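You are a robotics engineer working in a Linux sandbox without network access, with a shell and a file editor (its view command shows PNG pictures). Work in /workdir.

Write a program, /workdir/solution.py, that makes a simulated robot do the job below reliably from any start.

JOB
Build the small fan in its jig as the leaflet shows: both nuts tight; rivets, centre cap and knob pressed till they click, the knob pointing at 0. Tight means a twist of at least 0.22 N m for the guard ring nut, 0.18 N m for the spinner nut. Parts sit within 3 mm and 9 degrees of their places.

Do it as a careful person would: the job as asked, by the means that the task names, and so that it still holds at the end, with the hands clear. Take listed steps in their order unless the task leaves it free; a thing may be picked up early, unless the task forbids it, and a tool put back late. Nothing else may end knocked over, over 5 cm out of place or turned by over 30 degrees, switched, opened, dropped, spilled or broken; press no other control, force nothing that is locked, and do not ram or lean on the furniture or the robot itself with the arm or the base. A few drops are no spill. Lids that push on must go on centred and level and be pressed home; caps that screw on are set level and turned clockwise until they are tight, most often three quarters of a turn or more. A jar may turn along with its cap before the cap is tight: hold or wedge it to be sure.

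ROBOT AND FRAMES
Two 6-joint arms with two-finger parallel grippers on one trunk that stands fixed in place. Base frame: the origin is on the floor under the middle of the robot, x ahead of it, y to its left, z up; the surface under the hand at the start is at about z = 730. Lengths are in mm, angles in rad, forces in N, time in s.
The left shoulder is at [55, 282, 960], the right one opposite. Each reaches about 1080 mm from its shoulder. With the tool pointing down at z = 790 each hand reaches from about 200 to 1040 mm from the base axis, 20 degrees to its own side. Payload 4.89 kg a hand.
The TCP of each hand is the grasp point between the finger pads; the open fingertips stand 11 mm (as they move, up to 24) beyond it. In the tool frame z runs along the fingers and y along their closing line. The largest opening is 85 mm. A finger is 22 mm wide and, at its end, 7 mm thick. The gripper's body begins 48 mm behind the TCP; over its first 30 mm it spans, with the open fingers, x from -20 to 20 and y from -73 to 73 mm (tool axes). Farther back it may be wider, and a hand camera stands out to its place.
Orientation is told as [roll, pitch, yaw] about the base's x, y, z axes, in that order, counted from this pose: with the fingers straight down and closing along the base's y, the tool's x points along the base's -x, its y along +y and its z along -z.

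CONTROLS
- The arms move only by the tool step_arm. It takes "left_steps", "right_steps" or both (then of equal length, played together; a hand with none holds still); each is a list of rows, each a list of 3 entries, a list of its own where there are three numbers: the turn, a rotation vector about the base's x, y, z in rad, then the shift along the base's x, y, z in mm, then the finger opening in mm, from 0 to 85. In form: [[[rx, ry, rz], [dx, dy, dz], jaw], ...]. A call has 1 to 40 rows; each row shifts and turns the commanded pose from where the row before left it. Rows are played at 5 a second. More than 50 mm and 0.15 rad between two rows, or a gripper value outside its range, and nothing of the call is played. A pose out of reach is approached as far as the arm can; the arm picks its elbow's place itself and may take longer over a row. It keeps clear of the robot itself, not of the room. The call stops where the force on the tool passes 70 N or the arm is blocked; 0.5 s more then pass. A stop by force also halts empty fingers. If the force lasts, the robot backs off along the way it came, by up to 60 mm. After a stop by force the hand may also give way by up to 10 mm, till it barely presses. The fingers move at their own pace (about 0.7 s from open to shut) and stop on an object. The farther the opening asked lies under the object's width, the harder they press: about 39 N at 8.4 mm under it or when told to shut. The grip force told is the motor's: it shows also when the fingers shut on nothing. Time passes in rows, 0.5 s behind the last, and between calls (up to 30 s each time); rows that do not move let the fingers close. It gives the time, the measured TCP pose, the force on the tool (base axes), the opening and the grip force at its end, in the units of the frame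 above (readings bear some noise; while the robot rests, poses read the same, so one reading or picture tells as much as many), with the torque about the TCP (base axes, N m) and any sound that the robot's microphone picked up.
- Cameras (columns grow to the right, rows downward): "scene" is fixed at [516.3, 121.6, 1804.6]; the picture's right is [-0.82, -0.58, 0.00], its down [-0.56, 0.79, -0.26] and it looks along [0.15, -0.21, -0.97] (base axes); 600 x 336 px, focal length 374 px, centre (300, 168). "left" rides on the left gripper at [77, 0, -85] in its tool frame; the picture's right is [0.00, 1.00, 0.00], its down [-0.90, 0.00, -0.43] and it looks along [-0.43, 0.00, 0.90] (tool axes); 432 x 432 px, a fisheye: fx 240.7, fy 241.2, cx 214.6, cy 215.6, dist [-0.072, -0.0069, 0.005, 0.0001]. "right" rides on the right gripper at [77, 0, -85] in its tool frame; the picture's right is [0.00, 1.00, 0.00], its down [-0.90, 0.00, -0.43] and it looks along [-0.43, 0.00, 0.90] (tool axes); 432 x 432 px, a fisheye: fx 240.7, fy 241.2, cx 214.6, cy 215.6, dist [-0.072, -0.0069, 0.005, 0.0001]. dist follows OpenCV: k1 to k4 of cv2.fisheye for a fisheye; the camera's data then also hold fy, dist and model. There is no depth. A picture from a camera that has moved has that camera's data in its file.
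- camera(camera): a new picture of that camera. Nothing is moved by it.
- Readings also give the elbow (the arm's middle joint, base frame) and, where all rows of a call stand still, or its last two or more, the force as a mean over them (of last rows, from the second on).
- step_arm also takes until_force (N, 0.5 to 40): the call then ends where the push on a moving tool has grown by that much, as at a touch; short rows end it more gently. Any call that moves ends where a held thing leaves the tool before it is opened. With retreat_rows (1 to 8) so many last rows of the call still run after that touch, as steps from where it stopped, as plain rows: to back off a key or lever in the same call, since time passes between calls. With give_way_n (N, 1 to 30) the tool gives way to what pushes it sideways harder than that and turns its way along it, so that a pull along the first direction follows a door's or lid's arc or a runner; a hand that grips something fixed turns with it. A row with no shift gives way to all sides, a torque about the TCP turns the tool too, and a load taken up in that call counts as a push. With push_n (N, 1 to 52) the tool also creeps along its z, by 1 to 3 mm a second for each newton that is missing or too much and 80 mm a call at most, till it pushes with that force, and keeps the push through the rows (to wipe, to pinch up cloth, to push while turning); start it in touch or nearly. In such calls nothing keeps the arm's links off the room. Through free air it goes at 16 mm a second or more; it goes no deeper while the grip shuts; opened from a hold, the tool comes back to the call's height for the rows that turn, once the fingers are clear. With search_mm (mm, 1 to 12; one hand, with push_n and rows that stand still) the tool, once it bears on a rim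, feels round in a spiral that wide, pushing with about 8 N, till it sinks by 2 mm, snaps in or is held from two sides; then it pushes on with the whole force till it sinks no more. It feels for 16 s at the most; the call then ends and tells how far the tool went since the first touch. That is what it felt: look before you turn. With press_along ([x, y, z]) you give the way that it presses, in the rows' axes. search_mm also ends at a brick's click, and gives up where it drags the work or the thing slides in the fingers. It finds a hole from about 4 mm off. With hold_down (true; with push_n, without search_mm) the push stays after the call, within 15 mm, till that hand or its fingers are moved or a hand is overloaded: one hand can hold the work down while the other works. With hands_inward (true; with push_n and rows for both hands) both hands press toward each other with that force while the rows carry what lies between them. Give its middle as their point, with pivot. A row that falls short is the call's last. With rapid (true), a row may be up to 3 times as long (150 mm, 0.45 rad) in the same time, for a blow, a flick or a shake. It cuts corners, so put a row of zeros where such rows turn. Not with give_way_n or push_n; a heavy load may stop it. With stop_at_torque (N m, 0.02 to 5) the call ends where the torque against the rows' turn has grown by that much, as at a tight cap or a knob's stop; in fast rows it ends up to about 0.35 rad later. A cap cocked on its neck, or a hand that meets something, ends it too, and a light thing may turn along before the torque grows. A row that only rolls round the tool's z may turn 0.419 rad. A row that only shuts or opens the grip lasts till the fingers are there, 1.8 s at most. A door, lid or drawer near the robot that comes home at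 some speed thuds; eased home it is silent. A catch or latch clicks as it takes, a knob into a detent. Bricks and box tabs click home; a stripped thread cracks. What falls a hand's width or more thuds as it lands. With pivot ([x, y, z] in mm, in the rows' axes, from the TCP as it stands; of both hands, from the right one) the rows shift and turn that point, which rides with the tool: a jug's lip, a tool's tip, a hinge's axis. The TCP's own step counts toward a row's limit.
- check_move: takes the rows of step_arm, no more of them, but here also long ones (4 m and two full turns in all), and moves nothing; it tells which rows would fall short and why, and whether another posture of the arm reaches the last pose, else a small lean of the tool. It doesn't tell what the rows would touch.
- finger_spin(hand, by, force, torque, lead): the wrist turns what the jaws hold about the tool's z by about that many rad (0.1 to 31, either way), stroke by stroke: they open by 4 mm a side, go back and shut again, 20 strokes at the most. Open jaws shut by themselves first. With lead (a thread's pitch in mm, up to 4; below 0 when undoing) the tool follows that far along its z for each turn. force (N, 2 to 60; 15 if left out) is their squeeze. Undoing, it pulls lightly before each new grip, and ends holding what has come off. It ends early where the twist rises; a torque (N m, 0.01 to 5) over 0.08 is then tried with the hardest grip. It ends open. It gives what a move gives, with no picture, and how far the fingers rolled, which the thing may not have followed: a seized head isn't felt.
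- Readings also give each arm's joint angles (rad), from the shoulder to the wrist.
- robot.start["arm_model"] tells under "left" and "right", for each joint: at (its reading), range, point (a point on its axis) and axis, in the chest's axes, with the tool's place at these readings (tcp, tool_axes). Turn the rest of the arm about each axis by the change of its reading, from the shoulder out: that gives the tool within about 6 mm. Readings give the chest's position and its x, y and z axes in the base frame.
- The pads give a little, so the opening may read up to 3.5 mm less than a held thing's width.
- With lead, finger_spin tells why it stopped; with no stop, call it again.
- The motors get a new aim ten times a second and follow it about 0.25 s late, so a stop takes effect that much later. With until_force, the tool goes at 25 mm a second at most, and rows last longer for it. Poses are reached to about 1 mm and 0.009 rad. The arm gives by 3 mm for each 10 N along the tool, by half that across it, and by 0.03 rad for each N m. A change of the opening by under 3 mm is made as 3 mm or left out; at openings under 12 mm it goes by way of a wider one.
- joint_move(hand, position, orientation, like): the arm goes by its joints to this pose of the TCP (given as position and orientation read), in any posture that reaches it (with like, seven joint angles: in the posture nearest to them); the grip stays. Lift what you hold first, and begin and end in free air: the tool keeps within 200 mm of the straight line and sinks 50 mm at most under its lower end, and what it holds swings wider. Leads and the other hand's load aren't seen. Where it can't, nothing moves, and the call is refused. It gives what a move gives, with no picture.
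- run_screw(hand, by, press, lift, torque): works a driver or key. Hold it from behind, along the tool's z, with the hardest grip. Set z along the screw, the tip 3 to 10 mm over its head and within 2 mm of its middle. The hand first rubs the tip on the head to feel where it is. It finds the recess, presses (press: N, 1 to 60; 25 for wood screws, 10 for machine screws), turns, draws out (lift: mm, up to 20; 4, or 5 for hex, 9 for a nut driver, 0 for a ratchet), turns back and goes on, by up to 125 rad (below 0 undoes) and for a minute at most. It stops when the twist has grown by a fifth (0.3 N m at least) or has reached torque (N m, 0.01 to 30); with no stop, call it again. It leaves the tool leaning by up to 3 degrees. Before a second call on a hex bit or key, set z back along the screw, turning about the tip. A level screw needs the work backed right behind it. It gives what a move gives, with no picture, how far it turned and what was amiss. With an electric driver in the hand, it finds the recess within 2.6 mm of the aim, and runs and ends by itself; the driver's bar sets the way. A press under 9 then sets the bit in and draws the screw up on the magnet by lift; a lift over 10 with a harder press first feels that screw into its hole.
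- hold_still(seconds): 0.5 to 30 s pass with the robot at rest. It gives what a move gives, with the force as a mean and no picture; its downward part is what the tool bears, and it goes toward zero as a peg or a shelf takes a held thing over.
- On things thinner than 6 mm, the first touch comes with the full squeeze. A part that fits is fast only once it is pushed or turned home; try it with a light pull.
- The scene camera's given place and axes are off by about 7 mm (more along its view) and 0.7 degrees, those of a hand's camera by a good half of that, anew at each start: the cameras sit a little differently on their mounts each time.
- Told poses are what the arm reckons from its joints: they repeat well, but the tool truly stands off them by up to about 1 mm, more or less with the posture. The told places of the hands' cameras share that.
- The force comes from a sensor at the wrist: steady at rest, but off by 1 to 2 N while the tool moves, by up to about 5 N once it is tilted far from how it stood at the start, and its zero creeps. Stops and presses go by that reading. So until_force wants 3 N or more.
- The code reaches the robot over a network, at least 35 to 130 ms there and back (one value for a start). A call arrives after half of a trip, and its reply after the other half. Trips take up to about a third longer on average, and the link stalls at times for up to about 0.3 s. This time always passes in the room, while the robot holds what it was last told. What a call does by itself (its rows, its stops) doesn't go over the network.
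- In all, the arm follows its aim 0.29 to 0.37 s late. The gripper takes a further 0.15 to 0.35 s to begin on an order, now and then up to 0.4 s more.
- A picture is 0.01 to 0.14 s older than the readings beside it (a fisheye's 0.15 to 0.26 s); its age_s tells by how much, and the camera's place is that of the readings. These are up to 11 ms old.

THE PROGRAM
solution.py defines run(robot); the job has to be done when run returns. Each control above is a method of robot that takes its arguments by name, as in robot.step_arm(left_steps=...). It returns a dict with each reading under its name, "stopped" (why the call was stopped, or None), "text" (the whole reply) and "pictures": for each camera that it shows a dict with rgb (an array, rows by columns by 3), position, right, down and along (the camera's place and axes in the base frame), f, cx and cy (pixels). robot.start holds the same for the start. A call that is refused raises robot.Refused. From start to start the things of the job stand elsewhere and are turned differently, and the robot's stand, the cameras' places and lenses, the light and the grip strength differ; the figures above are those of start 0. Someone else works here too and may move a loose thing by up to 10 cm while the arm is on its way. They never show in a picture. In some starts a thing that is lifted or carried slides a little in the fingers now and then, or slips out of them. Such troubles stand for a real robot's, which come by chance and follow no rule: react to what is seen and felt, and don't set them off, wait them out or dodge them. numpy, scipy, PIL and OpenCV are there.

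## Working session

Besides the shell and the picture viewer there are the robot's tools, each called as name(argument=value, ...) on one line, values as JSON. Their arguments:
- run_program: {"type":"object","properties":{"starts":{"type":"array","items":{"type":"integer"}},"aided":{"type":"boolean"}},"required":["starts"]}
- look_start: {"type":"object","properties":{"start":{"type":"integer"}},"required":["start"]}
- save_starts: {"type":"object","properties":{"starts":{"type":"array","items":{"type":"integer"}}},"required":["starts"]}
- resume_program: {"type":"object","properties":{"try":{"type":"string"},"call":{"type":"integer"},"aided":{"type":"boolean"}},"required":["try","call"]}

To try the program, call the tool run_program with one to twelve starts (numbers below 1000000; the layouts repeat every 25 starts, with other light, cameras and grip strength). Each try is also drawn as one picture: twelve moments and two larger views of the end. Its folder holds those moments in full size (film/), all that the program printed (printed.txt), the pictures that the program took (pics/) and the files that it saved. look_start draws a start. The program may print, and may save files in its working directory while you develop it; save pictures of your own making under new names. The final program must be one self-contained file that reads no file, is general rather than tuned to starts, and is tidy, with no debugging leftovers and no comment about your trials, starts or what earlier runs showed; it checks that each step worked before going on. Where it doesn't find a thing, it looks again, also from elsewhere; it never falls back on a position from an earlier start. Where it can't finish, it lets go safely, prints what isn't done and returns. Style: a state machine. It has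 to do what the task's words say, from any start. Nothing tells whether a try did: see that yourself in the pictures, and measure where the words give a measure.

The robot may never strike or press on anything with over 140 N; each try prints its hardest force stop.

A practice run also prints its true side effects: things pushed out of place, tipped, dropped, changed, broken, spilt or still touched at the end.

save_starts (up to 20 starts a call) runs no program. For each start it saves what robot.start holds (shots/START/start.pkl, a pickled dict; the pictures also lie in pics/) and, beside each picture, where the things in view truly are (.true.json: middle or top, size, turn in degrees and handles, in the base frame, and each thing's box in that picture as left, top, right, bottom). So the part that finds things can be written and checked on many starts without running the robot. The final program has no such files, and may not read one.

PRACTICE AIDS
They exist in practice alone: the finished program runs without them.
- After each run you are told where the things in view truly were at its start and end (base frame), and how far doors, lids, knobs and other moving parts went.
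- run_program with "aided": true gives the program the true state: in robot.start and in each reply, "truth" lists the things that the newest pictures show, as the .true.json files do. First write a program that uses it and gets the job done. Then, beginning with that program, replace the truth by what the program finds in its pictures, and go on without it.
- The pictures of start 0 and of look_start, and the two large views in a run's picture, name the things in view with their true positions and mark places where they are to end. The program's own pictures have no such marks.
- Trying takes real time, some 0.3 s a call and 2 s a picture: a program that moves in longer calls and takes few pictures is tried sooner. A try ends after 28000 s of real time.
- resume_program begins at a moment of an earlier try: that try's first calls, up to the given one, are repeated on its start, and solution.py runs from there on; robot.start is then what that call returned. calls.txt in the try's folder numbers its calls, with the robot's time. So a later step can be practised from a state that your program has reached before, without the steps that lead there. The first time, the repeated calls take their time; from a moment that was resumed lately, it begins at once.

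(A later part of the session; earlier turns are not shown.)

```bash
cd /workdir && cat src/e_parts.py src/f_find.py
```

```text
# ---------------------------------------------------------------- the parts

# tool: the tool's pose in the part's frame.  builds: whether the grasp serves to build the part in, and
# not just to move it.  short: how far above its seat the part may be let go.
Grasp = namedtuple("Grasp", "cost tool width builds short", defaults=(True, 0.0))


def pinch(point, yaw, lean, width, side=0.0):
    """The tool's pose with the point on the line of its fingertips, that far to the camera's side."""
    return tool_pose(point, yaw, lean) @ pose([-side, 0, -fingertip(width)])


class Part:
    """A round part that is held by its sides.  Its frame lies in the middle of its underside."""

    folds = 0            # it looks the same after each of so many turns; 0 for any turn
    grip_yaws = (0.0,)   # the turns of the tool with which it is gripped, but for those of its folds
    most_lean = 0.3      # how far the tool may lean as it is built in
    offset = np.zeros(3)  # from half its height to the middle of its bulk
    give = (8, 8, 0.6, 0.02, 0.02, 0.3)  # how far it may lie from a guess
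    viewing = 150.0      # how far the camera keeps from it for a close look
    hollow = 0.0         # the radius of the round hole in its underside
    play = 0.06          # how far it may turn about the tool's axis as the fingers shut

    def __init__(self, name, colour, radius, height, width, lowest):
        self.name, self.colour, self.radius, self.height = name, colour, radius, height
        self.width, self.lowest = width, lowest
        self.middle, self.sole = UP * height / 2 + self.offset, radius - 0.5

    def outline(self, eye):
        return drum(self.colour, self.radius - 0.2, 0, self.height, eye) + self.crown(self.radius - 0.3, eye)

    def crown(self, radius, eye):
        """The stretch of its top's rim, or from below its underside's, that is seen against its own side."""
        rim = circle("any", UP * self.height, radius, 36) if eye[2] > 0 else circle("any", 0, self.sole, 36)
        return [subset(rim, (np.sum(rim.outward * unit(eye - rim.points), 1) > 0.12)
                       & (abs(eye[2] - self.height / 2) > self.height))]

    def marks(self, eye):
        """The edges that tell how it is turned."""
        return []

    def shape(self, eye):
        return self.outline(eye) + self.marks(eye)

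    def any_side(self, eye):
        """The edges that are seen from any side, and that tell its top from its underside."""
        steep = unit(eye - self.middle)[2]
        hollow = [circle("dark", 0, self.hollow, int(8 + self.hollow))] if steep < -0.4 and self.hollow else []
        return (self.shape(eye) if steep > 0.4 else self.outline(eye)) + hollow

    def pattern(self, mean):
        """How much a spot looks like it; mean(feature, inner, outer, z) is that of a ring around the spot."""
        return mean("greenness", 0, 21, self.height) - mean("greenness", 29, 34, self.height / 2)

    def plane(self):
        """The height at which the pattern is looked for."""
        return self.height

    def body(self):
        """Points that span it."""
        rim = heading(np.arange(12) * np.pi / 6) * self.radius
        return np.vstack([rim, rim + UP * self.height])

    def stack(self, P):
        """The room that it takes, as upright rings."""
        centre = apply(P, self.middle)
        radius = self.radius + self.height / 2 * np.sin(tilt_of(P))
        return [(*centre[:2], 0, radius, apply(P, self.body())[:, 2].max())]

    def turns(self, P):
        count = self.folds or 24
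        return [P @ pose(yaw=2 * np.pi * k / count) for k in range(count)]

    def grasps(self, P):
        return [Grasp(abs(lean) + 0.3 * min(1.0, abs(lean) / self.most_lean),
                      pinch(UP * (self.lowest + (11 - abs(20 * lean)) * np.sin(abs(lean))), yaw, lean, self.width,
                            20 * lean), self.width, abs(lean) <= self.most_lean)
                for lean in (0.0, 0.02, 0.045, 0.1, -0.1, 0.2, -0.2, 0.3, -0.3) for yaw in self.grip_yaws]

    def rests(self, floor, P):
        """The poses in which it may be set down on the floor (a level pose) when it now lies at P."""
        return [floor @ pose(yaw=yaw_of(P))]

    def settled(self, P):
        """How it lies after it has been let go at P."""
        return P

    def guesses(self, cell, spot):
        """How it may lie, seen at the spot: flat, or sloping from the board's edge down to the table."""
        x, y, _ = apply(inverse(cell.jig), spot)
        around = heading(np.arange(180) * np.pi / 90)
        borne = on_board(x + self.radius * around[:, 0], y + self.radius * around[:, 1])
        beyond = self.radius * np.cos(np.pi * borne.mean())
        poses = [cell.in_jig([x, y, floor]) for floor, likely in (
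            (BOARD_TOP, beyond < 2.2), (0.0, beyond > self.radius - 3)) if likely]
        if beyond > 0.3 and borne.any():
            slope = 0.4
            for _ in range(6):
                overhang = self.radius + (beyond - self.height / 2 * np.sin(slope)) / np.cos(slope)
                slope = np.arcsin(min(0.7, BOARD_TOP / overhang))
            middle = pose([x, y, self.radius * np.sin(slope) + self.height / 2 * np.cos(slope)],
                          turn(unit(np.cross(around[borne].sum(0), UP)) * slope))
            poses.append(cell.jig @ middle @ pose(-self.middle))
        return poses


class RingNut(Part):
    most_lean = 0.05

    def outline(self, eye):
        bore = [circle(self.colour, UP * self.height * (eye[2] > 0), 12.6, 32, inward=True)]
        return drum(self.colour, self.radius, 0, self.height, eye, 32) + bore * int(abs(unit(eye)[2]) > 0.3)

    def shape(self, eye):
        return [edge._replace(feature="any") for edge in self.outline(eye)]

    def pattern(self, mean):
        darker = np.clip((mean("light", 14, 19, 14) - mean("light", 0, 9, 14)) / 0.35, 0, 1)
        filled = mean("greyness", 0, 5, 7) * (1 - darker)
        return mean("greyness", 14, 19, 14) - np.maximum(filled, mean("greyness", 27, 32, 7))


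class Hub(Part):
    folds = 3
    grip_yaws = np.arange(8) * np.pi / 12

    def marks(self, eye):
        z = self.height
        slot = polygon("dark", [(19, 5.25, z), (10.3, 5.25, z), (10.3, -5.25, z), (19, -5.25, z)], 2.5, False)
        bore = segment("dark", (4.4, -6, z), (4.4, 6, z), (1, 0, 0), 6)
        return repeated([*slot, bore], 3)

    def pattern(self, mean):
        return super().pattern(mean) * np.clip((mean("light", 20, 23, 18) - mean("light", 0, 18, 18)) / 0.1, 0, 1)


class Cap(Part):
    hollow = 21.0

    def pattern(self, mean):
        holes = mean("light", 19, 22, 16) - mean("light", 0, 18, 16)
        return super().pattern(mean) * np.clip(2 - holes / 0.05, 0, 1)


class Spinner(Part):
    most_lean = 0.05
    hollow = 2.5

    def outline(self, eye):
        return (beside(drum("grey", self.radius, 0, 2.5, eye), eye, 16.0, 2.5, self.height)
                + beside(drum("grey", 15.7, 2.5, self.height, eye, 36), eye, self.radius + 0.5, 0, 2.5)
                + self.crown(13.6, eye))

    def pattern(self, mean):
        whiteness = np.clip(2 + (mean("light", 0, 13, 21) - mean("light", 27, 32, 3)) / 0.2, 0, 1)
        solid = np.minimum(mean("greyness", 0, 8, 14), mean("greyness", 15, 19, 3))
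        return whiteness * solid - mean("greyness", 27, 32, 3)

    def plane(self):
        return 8.0


class Knob(Part):
    folds = 1
    grip_yaws = (np.arange(8) + 0.5) * np.pi / 4
    hollow = 3.0
    play = 0.01

    def outline(self, eye):
        return drum("grey", 15.0, 0, self.height - 1.5, eye, 40) + self.crown(13.6, eye)

    def marks(self, eye):
        return polygon("light", [(-1.3, -4.3, self.height), (13, 0, self.height), (-1.3, 4.3, self.height)], 1.5)

    def pattern(self, mean):
        return mean("greyness", 0, 12, 16) - mean("greyness", 19, 24, 8)


class Guard(Part):
    """The basket and the grille: each has a rim with four tabs."""

    folds = 4
    grip_yaws = np.arange(6) * np.pi / 12
    viewing = 240.0
    give = (16, 16, 3, 0.03, 0.03, 0.3)
    tab_reach, hole_circle = 132.0, 120.6

    def tabs(self):
        return heading(POST_ANGLES) * self.hole_circle

    def body(self):
        rings = [heading(np.arange(24) * np.pi / 12) * radius + UP * z for radius, z in self.underside]
        return np.vstack([*rings, heading(POST_ANGLES) * self.tab_reach + UP * self.tab_floor])

    def stack(self, P):
        base = P[2, 3] + self.radius * np.sin(tilt_of(P))
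        return ([(*P[:2, 3], inner, outer, base + top) for inner, outer, top in self.profile]
                + [(*tab[:2], 0, self.tab_radius, base + self.tab_top) for tab in apply(P, self.tabs())])

    def border(self, eye):
        """The edges that stay in sight when more is built on it."""
        return self.rim(eye) + self.tab_edges()

    def tab_outlines(self, colour, half, z):
        corners = [(self.radius + 3, -half, z), (self.tab_reach, -half, z), (self.tab_reach, half, z),
                   (self.radius + 3, half, z)]
        edges = [*polygon(colour, corners, 5, False),
                 circle("any", np.array([self.hole_circle, 0, self.tab_floor]), 3.3, 8, inward=True)]
        R = turn(UP * np.pi / 4)
        return repeated([Edge(edge.feature, *(part @ R.T for part in edge[1:])) for edge in edges], 4)

    def guesses(self, cell, spot):
        return [pose([*spot[:2], cell.jig[2, 3] + BOARD_TOP])]


class Basket(Guard):
    play = 0.01
    tab_floor, tab_top, tab_radius = 44.0, 50.0, 18.0
    underside = ((43, 0), (80, 10), (110, 33))
    profile = ((0, 46, 3), (46, 75, 12), (75, 95, 26), (95, 110, 45))

    def outline(self, eye):
        return self.rim(eye) + [circle("any", UP * 3, 13.0, 20, inward=True), circle("grey", UP * 3, 43.0, 24)]

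    def rim(self, eye):
        rim = circle("grey", UP * 45, self.radius, 60)
        return [subset(rim, np.sum(rim.outward * (eye - rim.points), 1) < 0)]

    def tab_edges(self):
        return self.tab_outlines("grey", 13.0, 47.0)

    def marks(self, eye):
        return self.tab_edges() + repeated([circle("any", np.array([30.5, 0, 3]), 3.0, 6, inward=True)], 4)

    def pattern(self, mean):
        return mean("greyness", 17, 40, 3) - np.maximum(mean("greyness", 0, 8, 2), mean("greyness", 70, 100, 15))

    def plane(self):
        return 3.0

    def grasps(self, P):
        return [Grasp(abs(lean) + abs(angle), pinch(heading(angle) * 108 + UP * 35, angle + flip, lean, 3.0), 3.0)
                for lean in (0.0, 0.15, -0.15) for angle in (0.0, np.pi / 12, -np.pi / 12)
                for flip in (np.pi / 2, -np.pi / 2)]


class Grille(Guard):
    tab_floor, tab_top, tab_radius = 3.0, 3.0, 14.0
    underside = ((110, 0),)
    profile = ((0, 21, 43), (21, 80, 26), (80, 97, 21), (97, 104, 15), (104, 110, 9))

    def outline(self, eye):
        return self.rim(eye) + [circle("any", UP * self.height, 20.0, 24)]

    def rim(self, eye):
        return drum("green", self.radius, 0, 8.5, eye, 72)

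    def tab_edges(self):
        return self.tab_outlines("green", 8.8, 2.0)

    def marks(self, eye):
        return self.tab_edges()

    def pattern(self, mean):
        return 1.5 * (mean("greenness", 104, 110, 6) - mean("greenness", 115, 121, 6))

    def plane(self):
        return 6.0


class Blade(Part):
    """Its frame lies under the middle of its foot, with x along the rib."""

    folds = 1
    offset = np.array([53.0, 0.0, -2.5])
    viewing = 140.0
    play = 0.01

    def plate(self):
        half = np.array([28.0, 28.4, 31.3, 31.9, 29.5, 27.4, 26.8, 27.9])
        points = [53, 0, 0] + heading(np.radians(np.arange(-140, 141, 20))) * np.r_[half[:0:-1], half][:, None]
        return points + UP * (4.5 + 0.29 * points[:, 1:2])

    def foot(self, eye):
        """The foot's top with the root of the rib, and those upright edges that stand against the background."""
        z = self.height
        corners = [(4, 1.4, z), (4, 5, z), (-4, 5, z), (-4, -5, z), (4, -5, z), (4, -1.4, z)]
        edges = polygon("any", corners, 1.2, False)
        edges += [segment("any", (5, s * 1.4, z), (14, s * 1.4, z), (0, s, 0), 5) for s in (-1, 1)]
        if eye[0] < -20 and abs(eye[1]) < 15:
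            edges += [segment("lime", (-4, s * 5, 3), (-4, s * 5, z), (0, s, 0), 4) for s in (-1, 1)]
        return edges

    def outline(self, eye):
        return self.foot(eye) + polygon("green", self.plate(), 4, False)

    def any_side(self, eye):
        sight, slant = unit(eye - self.middle), np.array([0.0, -0.28, 0.96])
        rib = [segment("any", (6, np.sign(sight[1]) * 1.4, z), (45, np.sign(sight[1]) * 1.4, z), UP + sight, 20)
               for z in [self.height] if sight @ slant > 0.1]
        foot = block("green", (-4, -5, 0), (4, 5, self.height), eye, 1.5)
        plate = np.vstack([(17, -6, 2.8), self.plate(), (17, 6, 6.2)])
        return rib + foot + polygon("green", plate, 4, False)

    def pattern(self, mean):
        return mean("greenness", 0, 24, 5) - mean("greenness", 35, 40, 5)

    def plane(self):
        return 13.0

    def root(self):
        """Points that span the foot and the root of the rib."""
        return np.array([(x, s * y, z) for x, y in ((-4, 5), (4, 5), (25, 2)) for s in (-1, 1)
                         for z in (0, self.height)])

    def body(self):
        return np.vstack([self.plate(), self.root()])

    def stack(self, P):
        top = apply(P, self.body())[:, 2].max()
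        return [(*apply(P, [x, 0, 8])[:2], 0, radius, top) for x, radius in ((0, 7), (14, 8), (32, 19), (53, 30))]

    def grasps(self, P):
        return [Grasp(abs(lean), pinch([23, 0, self.lowest + 7 * np.sin(abs(lean))], 0, lean, self.width), self.width)
                for lean in (0.0, 0.08, 0.16, 0.24)]

    def settled(self, P):
        return P @ pose(axes=turn([0, 0.08, 0]))

    def guesses(self, cell, spot):
        held = [cell.in_jig(place) for place in HOLDERS]
        near = [P for P in held if np.linalg.norm((apply(P, self.middle) - spot)[:2]) < 14]
        loose = pose([*spot[:2], cell.jig[2, 3] + BOARD_TOP + 6.5])
        return near or [loose @ pose(yaw=yaw) @ pose(-self.middle) for yaw in np.arange(0, 2 * np.pi, 0.12)]


class Rivet(Part):
    """Its frame lies at the tip of its shank, with z toward the head."""

    offset = UP * 5.0
    give = (8, 8, 0.7, 0.04, 0.04, 0.3)
    viewing = 135.0
    play = 0.02

    def outline(self, eye):
        shank = (flanks("black", (2.8, 4.5), (2.8, 12), eye, 1.1) + flanks("black", (1.5, 1.2), (2.8, 4.5), eye, 1.1)
                 + drum("black", 1.3, 0.9, 1.2, eye, 8)[1:2])
        return beside(drum("black", 7.0, 12, 24, eye, 28), eye, 3.2, 0, 12) + beside(shank, eye, 7.6, 11.5, 24.5)

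    def pattern(self, mean):
        darker = np.clip((mean("black", 0, 5, 17) - mean("black", 13, 18, 17)) / 0.8, 0, 1)
        return darker * np.clip(2 * mean("greyness", 0, 5, 17), 0, 1)

    def plane(self):
        return 9.0

    def body(self):
        rim = heading(np.arange(8) * np.pi / 4)
        return np.vstack([rim * radius + UP * z for radius, z in ((2, 0), (7, 12), (7, 24))])

    def stack(self, P):
        head, shank = apply(P, [UP * 18, UP * 5])
        lying = np.sin(tilt_of(P))
        return [(*head[:2], 0, 7 + 2 * lying, head[2] + 7), (*shank[:2], 0, 3 + 2 * lying, shank[2] + 5)]

    def guesses(self, cell, spot):
        x, y, z = apply(inverse(cell.jig), spot)
        poses = [P for P in cell.sockets() if np.linalg.norm(apply(P, self.middle) - spot) < 17]
        if z > RAISED:
            return poses
        belly = np.array([(2.8, 0, 2), (2.8, 0, 6), (2.8, 0, 10), (7, 0, 15), (7, 0, 21),
                          *((0, y, z) for y in (-7, 7) for z in (12, 24))])
        around = apply(cell.jig, [(x + dx, y + dy, 0) for dx in (-5, 5) for dy in (-5, 5)])
        for floor in set(np.round(np.clip(cell.ground(around, ()) - cell.jig[2, 3], 0, RACK_TOP), 1)):
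            if floor < RACK_TOP:
                poses.append(self.lying(cell.in_jig([x, y, floor]), np.pi))
            for yaw in np.arange(24) * np.pi / 12:
                for tilt in (1.59, 1.75, 1.9, 2.05, 2.2):
                    P = self.lying(cell.in_jig([x, y, floor], yaw), tilt)
                    if np.all(apply(P, belly)[:, 2] > cell.ground(apply(P, belly), (), -2.5) - 1.0):
                        poses.append(P)
                        break
        return poses

    def lying(self, floor, tilt):
        """The rivet with its head on the floor, its belly (x) down and its shank toward the floor's -x."""
        return floor @ pose(UP * 7 * (np.sin(tilt) - np.cos(tilt)), turn([0, tilt, 0])) @ pose(-self.middle)

    def rests(self, floor, P):
        tilt = 2.05 if tilt_of(P) > 2.6 else 1.59
        return [self.lying(floor @ pose(yaw=yaw), tilt) for yaw in np.arange(8) * np.pi / 4] + [floor]

    def settled(self, P):
        floor = apply(P, self.middle) - UP * 7 * (np.sin(tilt_of(P)) - np.cos(tilt_of(P)))
        return self.lying(pose(floor, yaw=np.arctan2(P[1, 2], P[0, 2])), 1.59)

    def turns(self, P):
        if 0.5 < tilt_of(P) < 2.6:
            return [P @ pose(yaw=np.arctan2(-P[2, 1], -P[2, 0]))]
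        return super().turns(P)

    def grasps(self, P):
        tilt, head = tilt_of(P), self.width
        if tilt <= 0.5:
            leans = ((0, 0), (0, 4), (0, -4), (0.15, 4), (0.3, 6), (0.4, 7), (0.5, 7), (0.6, 7), (-0.3, -6))
            return [Grasp(abs(lean) + 0.02 * abs(side),
                          pinch(UP * (self.lowest + (11 - abs(side)) * np.sin(abs(lean))), 0, lean, head, side),
                          head, True, 2.5) for lean, side in leans]
        if tilt >= 2.6:
            return [Grasp(abs(lean), pinch(UP * (22 - 18 * abs(lean)), yaw, np.pi + lean, head, side), head, False)
                    for side in (6.5, -6.5) for yaw in (0, np.pi) for lean in (0, 0.1, -0.1)]
        return self.crosswise(tilt)

    def crosswise(self, tilt):
        """Grasps from above on a lying rivet; the one that leaves its head to the other hand serves to build."""
        # Each way: its cost, the gripped place on the axis, the pads' offset from it, their turn, the width.
        ways = [(0.3 + 0.02 * abs(off), 18.0, [off, 0], 0, self.width) for off in (0, -5, 5, 9, 12)]
        ways += [(0.9, 8.0, [off, 0], 0, 5.6) for off in (-8.5, -12)]
        ways += [(0.7 + 0.03 * abs(off), 12.4, [0, off], np.pi / 2, 23.2) for off in (0, 6, -6, 8, -8) if tilt < 1.72]
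        ways = [(cost + 2 * abs(skew), z, off, yaw + flip + skew, width)
                for cost, z, off, yaw, width in ways for flip in (0, np.pi) for skew in (0, 0.22, -0.22)]
        leans = ([0, 0, 0], [0.1, 0, 0], [-0.1, 0, 0], [0, 0.1, 0], [0, -0.1, 0])
        return [Grasp(cost + 0.12 * (4.8 - depth) + 3 * np.linalg.norm(lean),
                      pose(UP * z, turn([0, -tilt, 0]) @ turn(lean)) @ pinch([*off, -depth], yaw, 0, width),
                      width, cost == 0 and tilt < 1.72)
                for cost, z, off, yaw, width in [(0, 8.0, [-8.5, 0], np.pi, 5.6), *ways]
                for depth in (4.8, 2.5) for lean in leans]


BASKET = Basket("basket", "grey", 109.3, 50.0, 3.0, 35.0)
RING_NUT = RingNut("guard ring nut", "grey", 21.2, 14.0, 42.5, 5.0)
HUB = Hub("hub", "green", 24.5, 18.0, 49.0, 6.0)
BLADE = Blade("blade", "green", 30.0, 14.5, 2.8, 9.6)
SPINNER = Spinner("spinner nut", "grey", 21.0, 21.0, 31.0, 7.0)
GRILLE = Grille("grille", "green", 109.3, 43.0, 40.0, 31.0)
RIVET = Rivet("rivet", "black", 7.0, 24.0, 14.0, 16.0)
CAP = Cap("centre cap", "green", 24.5, 16.0, 49.0, 4.0)
KNOB = Knob("knob", "grey", 16.0, 16.0, 29.5, 4.0)


# ---------------------------------------------------------------- finding the parts

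Found = namedtuple("Found", "part pose trust")
LEAST_TRUST, SURE = 0.4, 2.0


def spots(cell, view, part):
    """The places in the view that look like the part, best first."""
    size, reach = (1.5 if part is RIVET else 2.0 if part.radius < 50 else 3.0), min(part.radius, 40.0)
    names = ("greyness", "greenness", "light", "black")
    centre = [*(view.eye + view.camera[:3, 2] * 120)[:2], cell.jig[2, 3] + BOARD_TOP + part.plane()]
    half = (0.8 if part is RIVET else 1.0) * (view.eye[2] - centre[2]) + part.radius
    maps, seen, points = view.plan(pose(centre), min(360.0, half), size, names)
    x, y, _ = np.moveaxis(apply(inverse(cell.jig), points), -1, 0)

    def mean(name, inner, outer, _):
        ring = outer / size, inner / size - (inner == 0)
        known = seen & ((x > TABLE_FRONT) | (inner < reach))
        return disc_mean(maps[names.index(name)] * known, *ring) / np.maximum(disc_mean(known, *ring), 0.2)

    in_sight = disc_mean(seen, part.radius / size) > (0.5 if isinstance(part, Guard) else 0.85)
    score = part.pattern(mean) * in_sight * (x > TABLE_FRONT - 12) * (x < 170) * (np.abs(y) < -WALL_Y - 30)
    return [points[k] for k in peaks(score, 1.5 * reach / size, 0.25, 8 if part is RIVET else 4)]


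def likeness(view, part, P):
    """How well the colours in and around the part, at that pose, are those of its pattern."""
    def mean(name, inner, outer, z):
        radii = np.sqrt(np.linspace(inner ** 2, outer ** 2, 7)[1::2])
        ring = (radii[:, None, None] * heading(np.arange(30) * np.pi / 15)).reshape(-1, 3)
        centre = part.middle * [1, 1, 0] + UP * z
        points = apply(P, centre) + ring if part is RIVET else apply(P, centre + ring)
        pixels = view.project(points)
        seen = view.shows(pixels)
        return view.sample(name, pixels[seen]).mean() if seen.any() else 0.0

    return float(np.clip(part.pattern(mean) / 0.55, 0, 1))


def best_turn(views, part, P, span):
    """The pose turned about its own axis, by up to the span either way, so that its marks are borne out best."""
    turns = [P @ pose(yaw=yaw) for yaw in np.arange(-span, span, min(0.07, 2.0 / part.radius))]
    return max(turns, key=lambda T: sum(
        view.best_offset(T, joined(part.marks(apply(inverse(T), view.eye))), 0)[1] for view in views))


def locate(views, part, guesses, search, give=None):
    """The part's pose that the views bear out best, starting from the guesses."""
    def promise(P):
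        return sum(view.best_offset(P, joined(part.outline(apply(inverse(P), view.eye))), search, 2.0)[1]
                   for view in views)

    give = give or part.give
    best = Found(part, pose(), 0.0)
    for guess in sorted(guesses, key=promise, reverse=True)[:3]:
        about = pose(apply(guess, part.middle))
        P, share = fit(views, part.outline, guess, give, (5, 4, 3, 2, 1.5), search, about)
        if part.marks(views[0].eye):
            P = best_turn(views, part, P, np.pi / part.folds)
            P, share = fit(views, part.shape, P, give, (3, 2, 1.5), about=pose(apply(P, part.middle)))
        trust = share * np.mean([likeness(view, part, P) for view in views])
        best = max(best, Found(part, P, trust), key=lambda found: found.trust)
    return best


def best_fit(*fits):
    return max(fits, key=lambda result: result[1])


def fit_turning(views, part, shape, guess, give, span, **options):
    """Like fit, but with a scan of the turns within the span: the few marks of a guard are easily missed."""
    P, share = fit(views, shape, guess, give, **options)
    if not isinstance(part, Guard):
        return P, share
    return best_fit((P, share), fit(views, shape, best_turn(views, part, P, span), give, **options))


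def fit_near(views, part, guess, give, search):
    """The part's pose and share, from a fit that starts at the guess or from one that first scans around it."""
    return best_fit(*(fit(views, part.shape, guess, give, (4, 3, 2, 1.5), pixels) for pixels in (0, search)))


def in_hand(view, part, held):
    """How the part sits in the fingers: its pose in the tool frame."""
    pads, give = view.tool @ pose([0, 0, fingertip(view.opening) - 5]), (1.0, 0.5, 0.4, 0.01, 0.012, part.play)
    P, share = fit_turning([view], part, part.shape, view.tool @ held, give, 0.15, about=pads)
    return inverse(view.tool) @ P if share > 0.3 else held


def centre_of(found):
    return apply(found.pose, found.part.middle)


def distinct(candidates, least):
    """The most trusted of the candidates, such that no two take the same room."""
    kept = []
    for found in sorted(candidates, key=lambda found: -found.trust):
        if found.trust > least and all(np.linalg.norm((centre_of(found) - centre_of(other))[:2])
                                       > 0.7 * (found.part.radius + other.part.radius) for other in kept):
            kept.append(found)
    return kept


def things_in(cell, view, parts):
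    """The parts of these kinds that lie loose in the view."""
    return [locate([view], part, part.guesses(cell, spot), 6) for part in parts for spot in spots(cell, view, part)]
```

```bash
cd /workdir && cat src/g_cell.py src/h_plan.py
```

```text
# ---------------------------------------------------------------- the work cell

SWEEP = [(-130, 170), (-110, 330), (-130, -170), (-170, -350), (10, -280), (10, 280), (-120, 470), (-120, -470)]


class Cell:
    """Both hands, the jig's pose and what stands in the way; moves through free air."""

    def __init__(self, robot):
        self.left, self.right = Hand(robot, "left", robot.start), Hand(robot, "right", robot.start)
        self.jig = pose([800.0, -50.0, 730.0])
        self.loose, self.built = [], []
        self.unseen = 170.0      # how high things may stand that are not known
        self.blocked = []        # tool poses on the way to which the fingers met something
        self.daring = 0.0        # how much less room than usual will do for a grasp

    def in_jig(self, position, yaw=0.0):
        return self.jig @ pose(position, yaw=yaw)

    def is_raised(self, found):
        return centre_of(found)[2] - self.jig[2, 3] > RAISED

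    def holes(self):
        """The rivets' seats, once the grille is on."""
        return [pose([*tab[:2], self.jig[2, 3] + RIVET_SEAT]) for found in self.built if found.part is GRILLE
                for tab in apply(found.pose, GRILLE.tabs())]

    def sockets(self):
        """The poses in which a rivet may stand loose."""
        return [self.in_jig([*hole, RACK_TOP - 12]) for hole in RACK_HOLES] + [raised(P, 2.5) for P in self.holes()]

    def hand_for(self, point):
        return self.left if apply(inverse(self.jig), point)[1] > 0 else self.right

    def hands_for(self, found):
        """The hands that may take the part, each with its cost.  A lying rivet goes from the right to the left."""
        y = apply(inverse(self.jig), centre_of(found))[1]
        if found.part is RIVET and tilt_of(found.pose) > 0.5:
            return [(self.right, 0.0)]
        return [(hand, np.interp(-hand.side * y, (0, 1, 400), (0, 0.1, 0.6)))
                for hand, most in ((self.left, 150), (self.right, 420)) if -hand.side * y < most]

    # ---- room

    def rings(self, without=None):
        """The room that the parts take."""
        return [ring for found in self.loose + self.built if found is not without
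                for ring in found.part.stack(found.pose)]

    def ground(self, points, rings, margin=0.0):
        """The height of whatever stands under each point, or within margin of it."""
        fixed = np.c_[apply(self.jig, FIXED_RINGS[:, :3])[:, :2], FIXED_RINGS[:, 2:] + [0, 0, self.jig[2, 3]]]
        cx, cy, inner, outer, top = np.vstack([fixed, np.reshape(rings, (-1, 5))]).T
        away = np.hypot(points[:, :1] - cx, points[:, 1:2] - cy)
        on_rings = (away < outer + margin) & ((away > inner - margin) | (inner == 0))
        x, y, _ = apply(inverse(self.jig), points).T[..., None]
        near, far, right, left, high = FIXED_BOXES.T
        on_boxes = (x > near - margin) & (x < far + margin) & (y > right - margin) & (y < left + margin)
        return np.maximum((on_rings * top).max(1), (on_boxes * (self.jig[2, 3] + high)).max(1))

    def clearance(self, hand, T, opening, rings, margin, load=(), floor=0.0):
        """How far the hand, with the load's points (tool frame), is above everything and above the floor."""
        points = apply(T, np.vstack([hull(round(opening)), np.reshape(load, (-1, 3))]))
        wrist = hand.reach.solve(T).wrist - UP * 65
        return min(np.min(points[:, 2] - np.maximum(self.ground(points, rings, margin), self.jig[2, 3] + floor)),
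                   np.min(wrist[:, 2] - self.ground(wrist, rings, 60.0)))

    def off_wall(self, hand, T):
        """The spare room between the arm and the wall."""
        corners = apply(T, [(97, 0, -85), (0, 73, -48), (0, -73, -48), (0, 50, 12), (0, -50, 12)])
        y = apply(inverse(self.jig), np.vstack([hand.reach.solve(T).wrist, corners]))[:, 1]
        return min(y[:3].min() - 72, y[3:].min() - 20) - WALL_Y

    def reaches(self, hand, T):
        return min(hand.reach.solve(T)[:3]) > 3 and self.off_wall(hand, T) > 0

    def within_reach(self, hand, T):
        """The pose, shifted level till the arm reaches it."""
        inward = unit((hand.reach.base - T[:3, 3]) * [1, 1, 0])
        for _ in range(100):
            posture = hand.reach.solve(T)
            way = ((posture.stretch < 2) * inward - (posture.room < 0) * inward
                   + (self.off_wall(hand, T) < 0) * self.jig[:3, 1])
            if not way.any():
                break
            T = shifted(T, 3.0 * way)
        return T

    # ---- moves

    def crossing(self, hand, goal):
        """Poses from where the hand is to the goal, turning the way that its last joint allows."""
        start = hand.aim
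        normal = np.cross(start[:3, 2], goal[:3, 2])
        swing = unit(normal) * np.arctan2(np.linalg.norm(normal), start[:3, 2] @ goal[:3, 2])
        short = yaw_of((turn(swing) @ start[:3, :3]).T @ goal[:3, :3])
        for twist in (short, short - np.sign(short) * 2 * np.pi):
            count = int(max(2, distance(start, goal) / 25, np.hypot(twist, np.linalg.norm(swing)) / 0.11)) + 1
            path = [pose(start[:3, 3] + s * (goal - start)[:3, 3], turn(s * swing) @ start[:3, :3])
                    @ pose(yaw=s * twist) for s in np.linspace(0, 1, count + 1)]
            if np.abs(np.diff([hand.reach.solve(T).roll for T in path])).max() < 2.0:
                break
        return path

    def travel(self, hand, goal, load=(), rest=2):
        """Go up as far as is needed, across, and slowly down to the goal."""
        rings, opening = self.rings(), max(hand.width, hand.jaw)
        room = self.clearance(hand, goal, opening, rings, 0.0, load)
        if room < -8.0:
            raise Setback(f"there is no room for the {hand.name} hand")
        path = self.crossing(hand, raised(goal, np.clip(50.0 - room, 0.0, 22.0)))
        floor = max(self.unseen, BOARD_TOP + GRILLE.height - 7.0)
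        lifts = np.array([max(0.0, 12.0 - self.clearance(hand, T, opening, rings, 16.0, load, floor)) for T in path])
        heights = np.array([T[2, 3] for T in path])
        needed = maximum_filter(heights + lifts, 3, mode="nearest")
        roof = np.minimum(np.maximum.accumulate(needed), np.maximum.accumulate(needed[::-1])[::-1])
        rows, last = [], hand.aim
        for T in [self.within_reach(hand, raised(T, lift)) for T, lift in zip(path, roof - heights)]:
            if np.abs(T - last).max() > 1e-3:
                rows += hand.line(T, 40.0, last)
            last = T
        hand.glide(rows + hand.line(goal, 11.0, last), rest)

    def park(self, hand):
        x, y = (470.0, 620.0) if hand is self.left else (520.0, -330.0)
        place = tool_pose([x, self.jig[1, 3] + y, 1060.0])
        if distance(hand.aim, place) > 60:
            self.travel(hand, place, rest=0)

    def take(self, hand):
        """Make room for this hand."""
        self.park(self.right if hand is self.left else self.left)
        return hand

    # ---- looking

    def look(self, hand, target, away, yaw=0.0, lean=-0.3):
        """A picture of the target from that far along the camera's axis, or from as near as is safe."""
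        axes, rings = tool_pose([0, 0, 0], yaw, lean)[:3, :3], self.rings()
        for further in np.arange(away, away + 200, 8):
            T = self.within_reach(hand, pose(target - axes @ (CAMERA_PLACE + further * CAMERA_AXIS), axes))
            if self.clearance(hand, T, OPEN, rings, 16.0, floor=self.unseen) > 16:
                break
        else:
            raise Setback("there is no room to look from")
        self.travel(self.take(hand), T)
        if hand.width < OPEN - 3:
            hand.grip(OPEN)
        return hand.picture()

    def look_twice(self, hand, target, away, lean=-0.3):
        sides = sorted((-0.3 * away, 0.3 * away), key=lambda side: abs(target[1] + side - hand.aim[1, 3]))
        return [self.look(hand, target + [0, side, 0], away, lean=lean) for side in sides]

    def beside_fan(self, view):
        """The view without the fan and the jig's posts."""
        around = heading(np.arange(12) * np.pi / 6)
        bodies = [[(-168, 0, 43, 9), (-168, 0, 43, 46), (-60, 0, 22, 50)],
                  [(0, 0, 46, 9), (0, 0, 46, 84), (0, 0, 3, 130)]]
        bodies += [[(x, y, 10, 9), (x, y, 10, POST_TOP)] for x, y, _ in POSTS]
        if len(self.built) > 1:
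            bodies.append([(0, 0, 26, 176), (0, 0, 92, 130), (0, 0, 92, 100)])
        if len(self.built) > 7:
            bodies += [[(0, 0, 112, 136), (0, 0, 112, 120)]]
            bodies += [[(x, y, 14, 125), (x, y, 14, 145)] for x, y, _ in POSTS]
        for body in bodies:
            view = view.past(apply(self.jig, np.vstack([around * r + [x, y, z] for x, y, r, z in body])))
        return view

    def take_stock(self, view, wanted):
        """Bring the list of loose parts up to date with the view; wanted tells how many there are of each."""
        view = self.beside_fan(view)

        def in_plain_sight(found):
            ray = unit(centre_of(found) - view.eye)
            return ray[2] < -0.87 and view.shows(view.project(apply(found.pose, found.part.body()))).all()

        kept = [found for found in self.loose if not in_plain_sight(found)]
        ranked = distinct(things_in(self, view, wanted) + kept, LEAST_TRUST)
        self.loose = [found for k, found in enumerate(ranked) if wanted[found.part] + (found.part is RIVET)
                      > sum(other.part is found.part for other in ranked[:k])]

    def survey(self):
        """Find the jig, and with it the true seats of both cameras."""
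        hand, self.unseen = self.take(self.right), 170.0
        for place in ([600, -60, 1040], [680, -60, 1070], [600, 40, 1070], [600, -180, 1070]):
            self.travel(hand, tool_pose(place))
            jig = spot_jig(hand.picture(), self.jig[2, 3])
            if jig is not None:
                break
        else:
            raise Setback("the jig is not in sight")
        self.jig, self.unseen = level(jig, self.jig[2, 3]), 70.0
        views = []
        for hand in (self.right, self.left):
            self.take(hand)
            views.append([])
            for place, yaw, lean in (([-75, 0, 250], 0, 0), ([-120, 0, 190], 0, 0.5), ([-80, 15, 210], 1.57, 0),
                                     ([-60, 0, 175], 0, -0.3), ([-80, -15, 210], -1.57, 0)):
                self.travel(hand, self.within_reach(hand, tool_pose(apply(self.jig, place), yaw, lean)))
                views[-1].append(hand.picture())
        mounts, jig, borne_out = calibrate(views, self.jig)
        if borne_out < 0.45:
            raise Setback("the pictures of the jig do not agree")
        (self.right.mount, self.left.mount), self.jig = mounts, jig


# ---------------------------------------------------------------- planning a grasp

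Plan = namedtuple("Plan", "cost hand grasp pick opening goal")
APPROACH = 24.0
# Ways to come down on a part: what it costs, the room left beside other things, and beside the part.
APPROACHES = ((0.0, 5.0, 7.0), (0.3, 2.0, 4.0), (0.9, 0.7, 2.0))
LETTING_GO = 8.0


def backed(T, way):
    """The tool's pose that far up, but not across the closing line of its fingers."""
    return shifted(T, way * unit(UP - T[2, 1] * T[:3, 1]))


def ranked(cell, hand, tools, headroom):
    """The numbers of the tool poses that the hand reaches from above, each with its cost, cheapest first."""
    costs = []
    for k, T in enumerate(tools):
        if cell.reaches(hand, T) and cell.reaches(hand, backed(T, headroom)):
            posture = hand.reach.solve(T)
            tried = sum(distance(T, B) < 12 and np.linalg.norm(difference(T, B)[1]) < 0.4 for B in cell.blocked)
            costs.append((0.06 * abs(posture.roll) + 0.3 * np.arccos(min(1.0, -T[2, 2]))
                          + 0.01 * max(0.0, 30 - min(posture[:3])) + 0.6 * tried, k))
    return sorted(costs)


def first_clear(cell, hand, tools, order, opening, rings, margin):
    for cost, k in order:
        if all(cell.clearance(hand, backed(tools[k], way), opening, rings, margin - cell.daring) > 1.2 - cell.daring
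               for way in (0, 10)):
            return cost, k
    return np.inf, None


def plan_put(cell, hand, grasp, goals, headroom, rings):
    """The cheapest of the goals at which the hand can let go of a part that it holds so, with its cost."""
    tools = [raised(P @ grasp.tool, grasp.short) for P in goals]
    cost, k = first_clear(cell, hand, tools, ranked(cell, hand, tools, headroom - grasp.short),
                          grasp.width + LETTING_GO, rings, 1.2)
    return cost, None if k is None else goals[k]


def plan_move(cell, found, goals, headroom, building, rings=None):
    """The cheapest grasp with which a hand takes the part to one of the goals, or None."""
    part, rings = found.part, cell.rings(without=found) if rings is None else rings
    lies, best = part.turns(found.pose), Plan(np.inf, *[None] * 5)
    grasps = [grasp for grasp in part.grasps(found.pose) if grasp.builds or not building]
    for grasp in sorted(grasps, key=lambda grasp: grasp.cost):
        if grasp.cost >= best.cost:
            break
        picks = [P @ grasp.tool for P in lies]
        for hand, hand_cost in cell.hands_for(found):
            order = ranked(cell, hand, picks, APPROACH)
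            if first_clear(cell, hand, picks, order, grasp.width + 2 * APPROACHES[-1][2], rings, 0.7)[1] is None:
                continue
            put_cost, goal = plan_put(cell, hand, grasp, goals, headroom, rings)
            base = grasp.cost + put_cost + hand_cost
            for extra, margin, gap in APPROACHES:
                if base + extra >= best.cost:
                    break
                opening = grasp.width + 2 * gap
                cost, pick = first_clear(cell, hand, picks, order, opening, rings, margin)
                if base + extra + cost < best.cost:
                    best = Plan(base + extra + cost, hand, grasp, picks[pick], opening, goal)
    return best if best.hand else None


def free_places(cell, found):
    """Level poses on free stretches of the board, nearest first."""
    part, inset, spacing = found.part, min(found.part.radius, 40.0) + 12, 45 if found.part is RIVET else 20
    grid = np.array([(x, y, BOARD_TOP) for x in np.arange(BOARD_X[0] + inset, BOARD_X[1] - inset, spacing)
                     for y in np.arange(inset - BOARD_Y, BOARD_Y - inset, spacing)])
    places = apply(cell.jig, grid)
    room = part.radius + (45 if part is RIVET else 18)
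    free = cell.ground(places, cell.rings(without=found), room) < places[:, 2] + 0.5
    return [pose(place) for place in sorted(places[free], key=lambda place: np.linalg.norm(place - centre_of(found)))]


def resting(found, floor):
    """The poses in which the part may be set down on the floor."""
    return [T for P in found.part.rests(floor, found.pose) for T in found.part.turns(P)]


def plan_halt(cell, found, goals, headroom):
    """A move to a free place from where the part can go on to one of the goals, or None."""
    part, rings = found.part, cell.rings(without=found)

    def roomy(P):
        plan = plan_move(cell, Found(part, part.settled(P), 1.0), goals, headroom, True, rings)
        return plan and plan.opening - plan.grasp.width > 13

    for floor in free_places(cell, found)[:8 if part is RIVET else 200]:
        onward = [P for P in part.rests(floor, found.pose) if roomy(P)]
        plan = onward and plan_move(cell, found, [T for P in onward for T in part.turns(P)], APPROACH, False)
        if plan:
            return plan
    return None


def plan_aside(cell, found):
    """A move to a free place well away from the guards' seat, or None."""
    places = [floor for floor in free_places(cell, found) if not by_guard(cell, floor[:3, 3], 75.0)]
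    plans = (plan_move(cell, found, resting(found, floor), APPROACH, False) for floor in places[:20])
    return next((plan for plan in plans if plan), None)


def plan_press(cell, top, rings):
    """The hand that presses best on that point with its shut fingertips, and its pose."""
    tools = [pinch(top + UP * 2 * np.sin(lean), yaw, lean, 0, 9.0 * (lean > 0))
             for lean in np.arange(0, 0.7, 0.12) for yaw in np.arange(24) * np.pi / 12]
    options = []
    for hand in (cell.right, cell.left):
        cost, k = first_clear(cell, hand, tools, ranked(cell, hand, tools, 10.0), 0, rings, 0.5)
        if k is not None:
            options.append((cost + 0.03 * (distance(hand.aim, tools[k]) > 250), hand, tools[k]))
    if not options:
        raise Setback("its top is out of reach")
    return min(options, key=lambda option: option[0])[1:]


def by_guard(cell, point, margin):
    """Whether the point is under the guards' seat, or within margin of it."""
    return any(np.hypot(point[0] - x, point[1] - y) < outer + margin for x, y, _, outer, _ in BASKET.stack(cell.jig))
```

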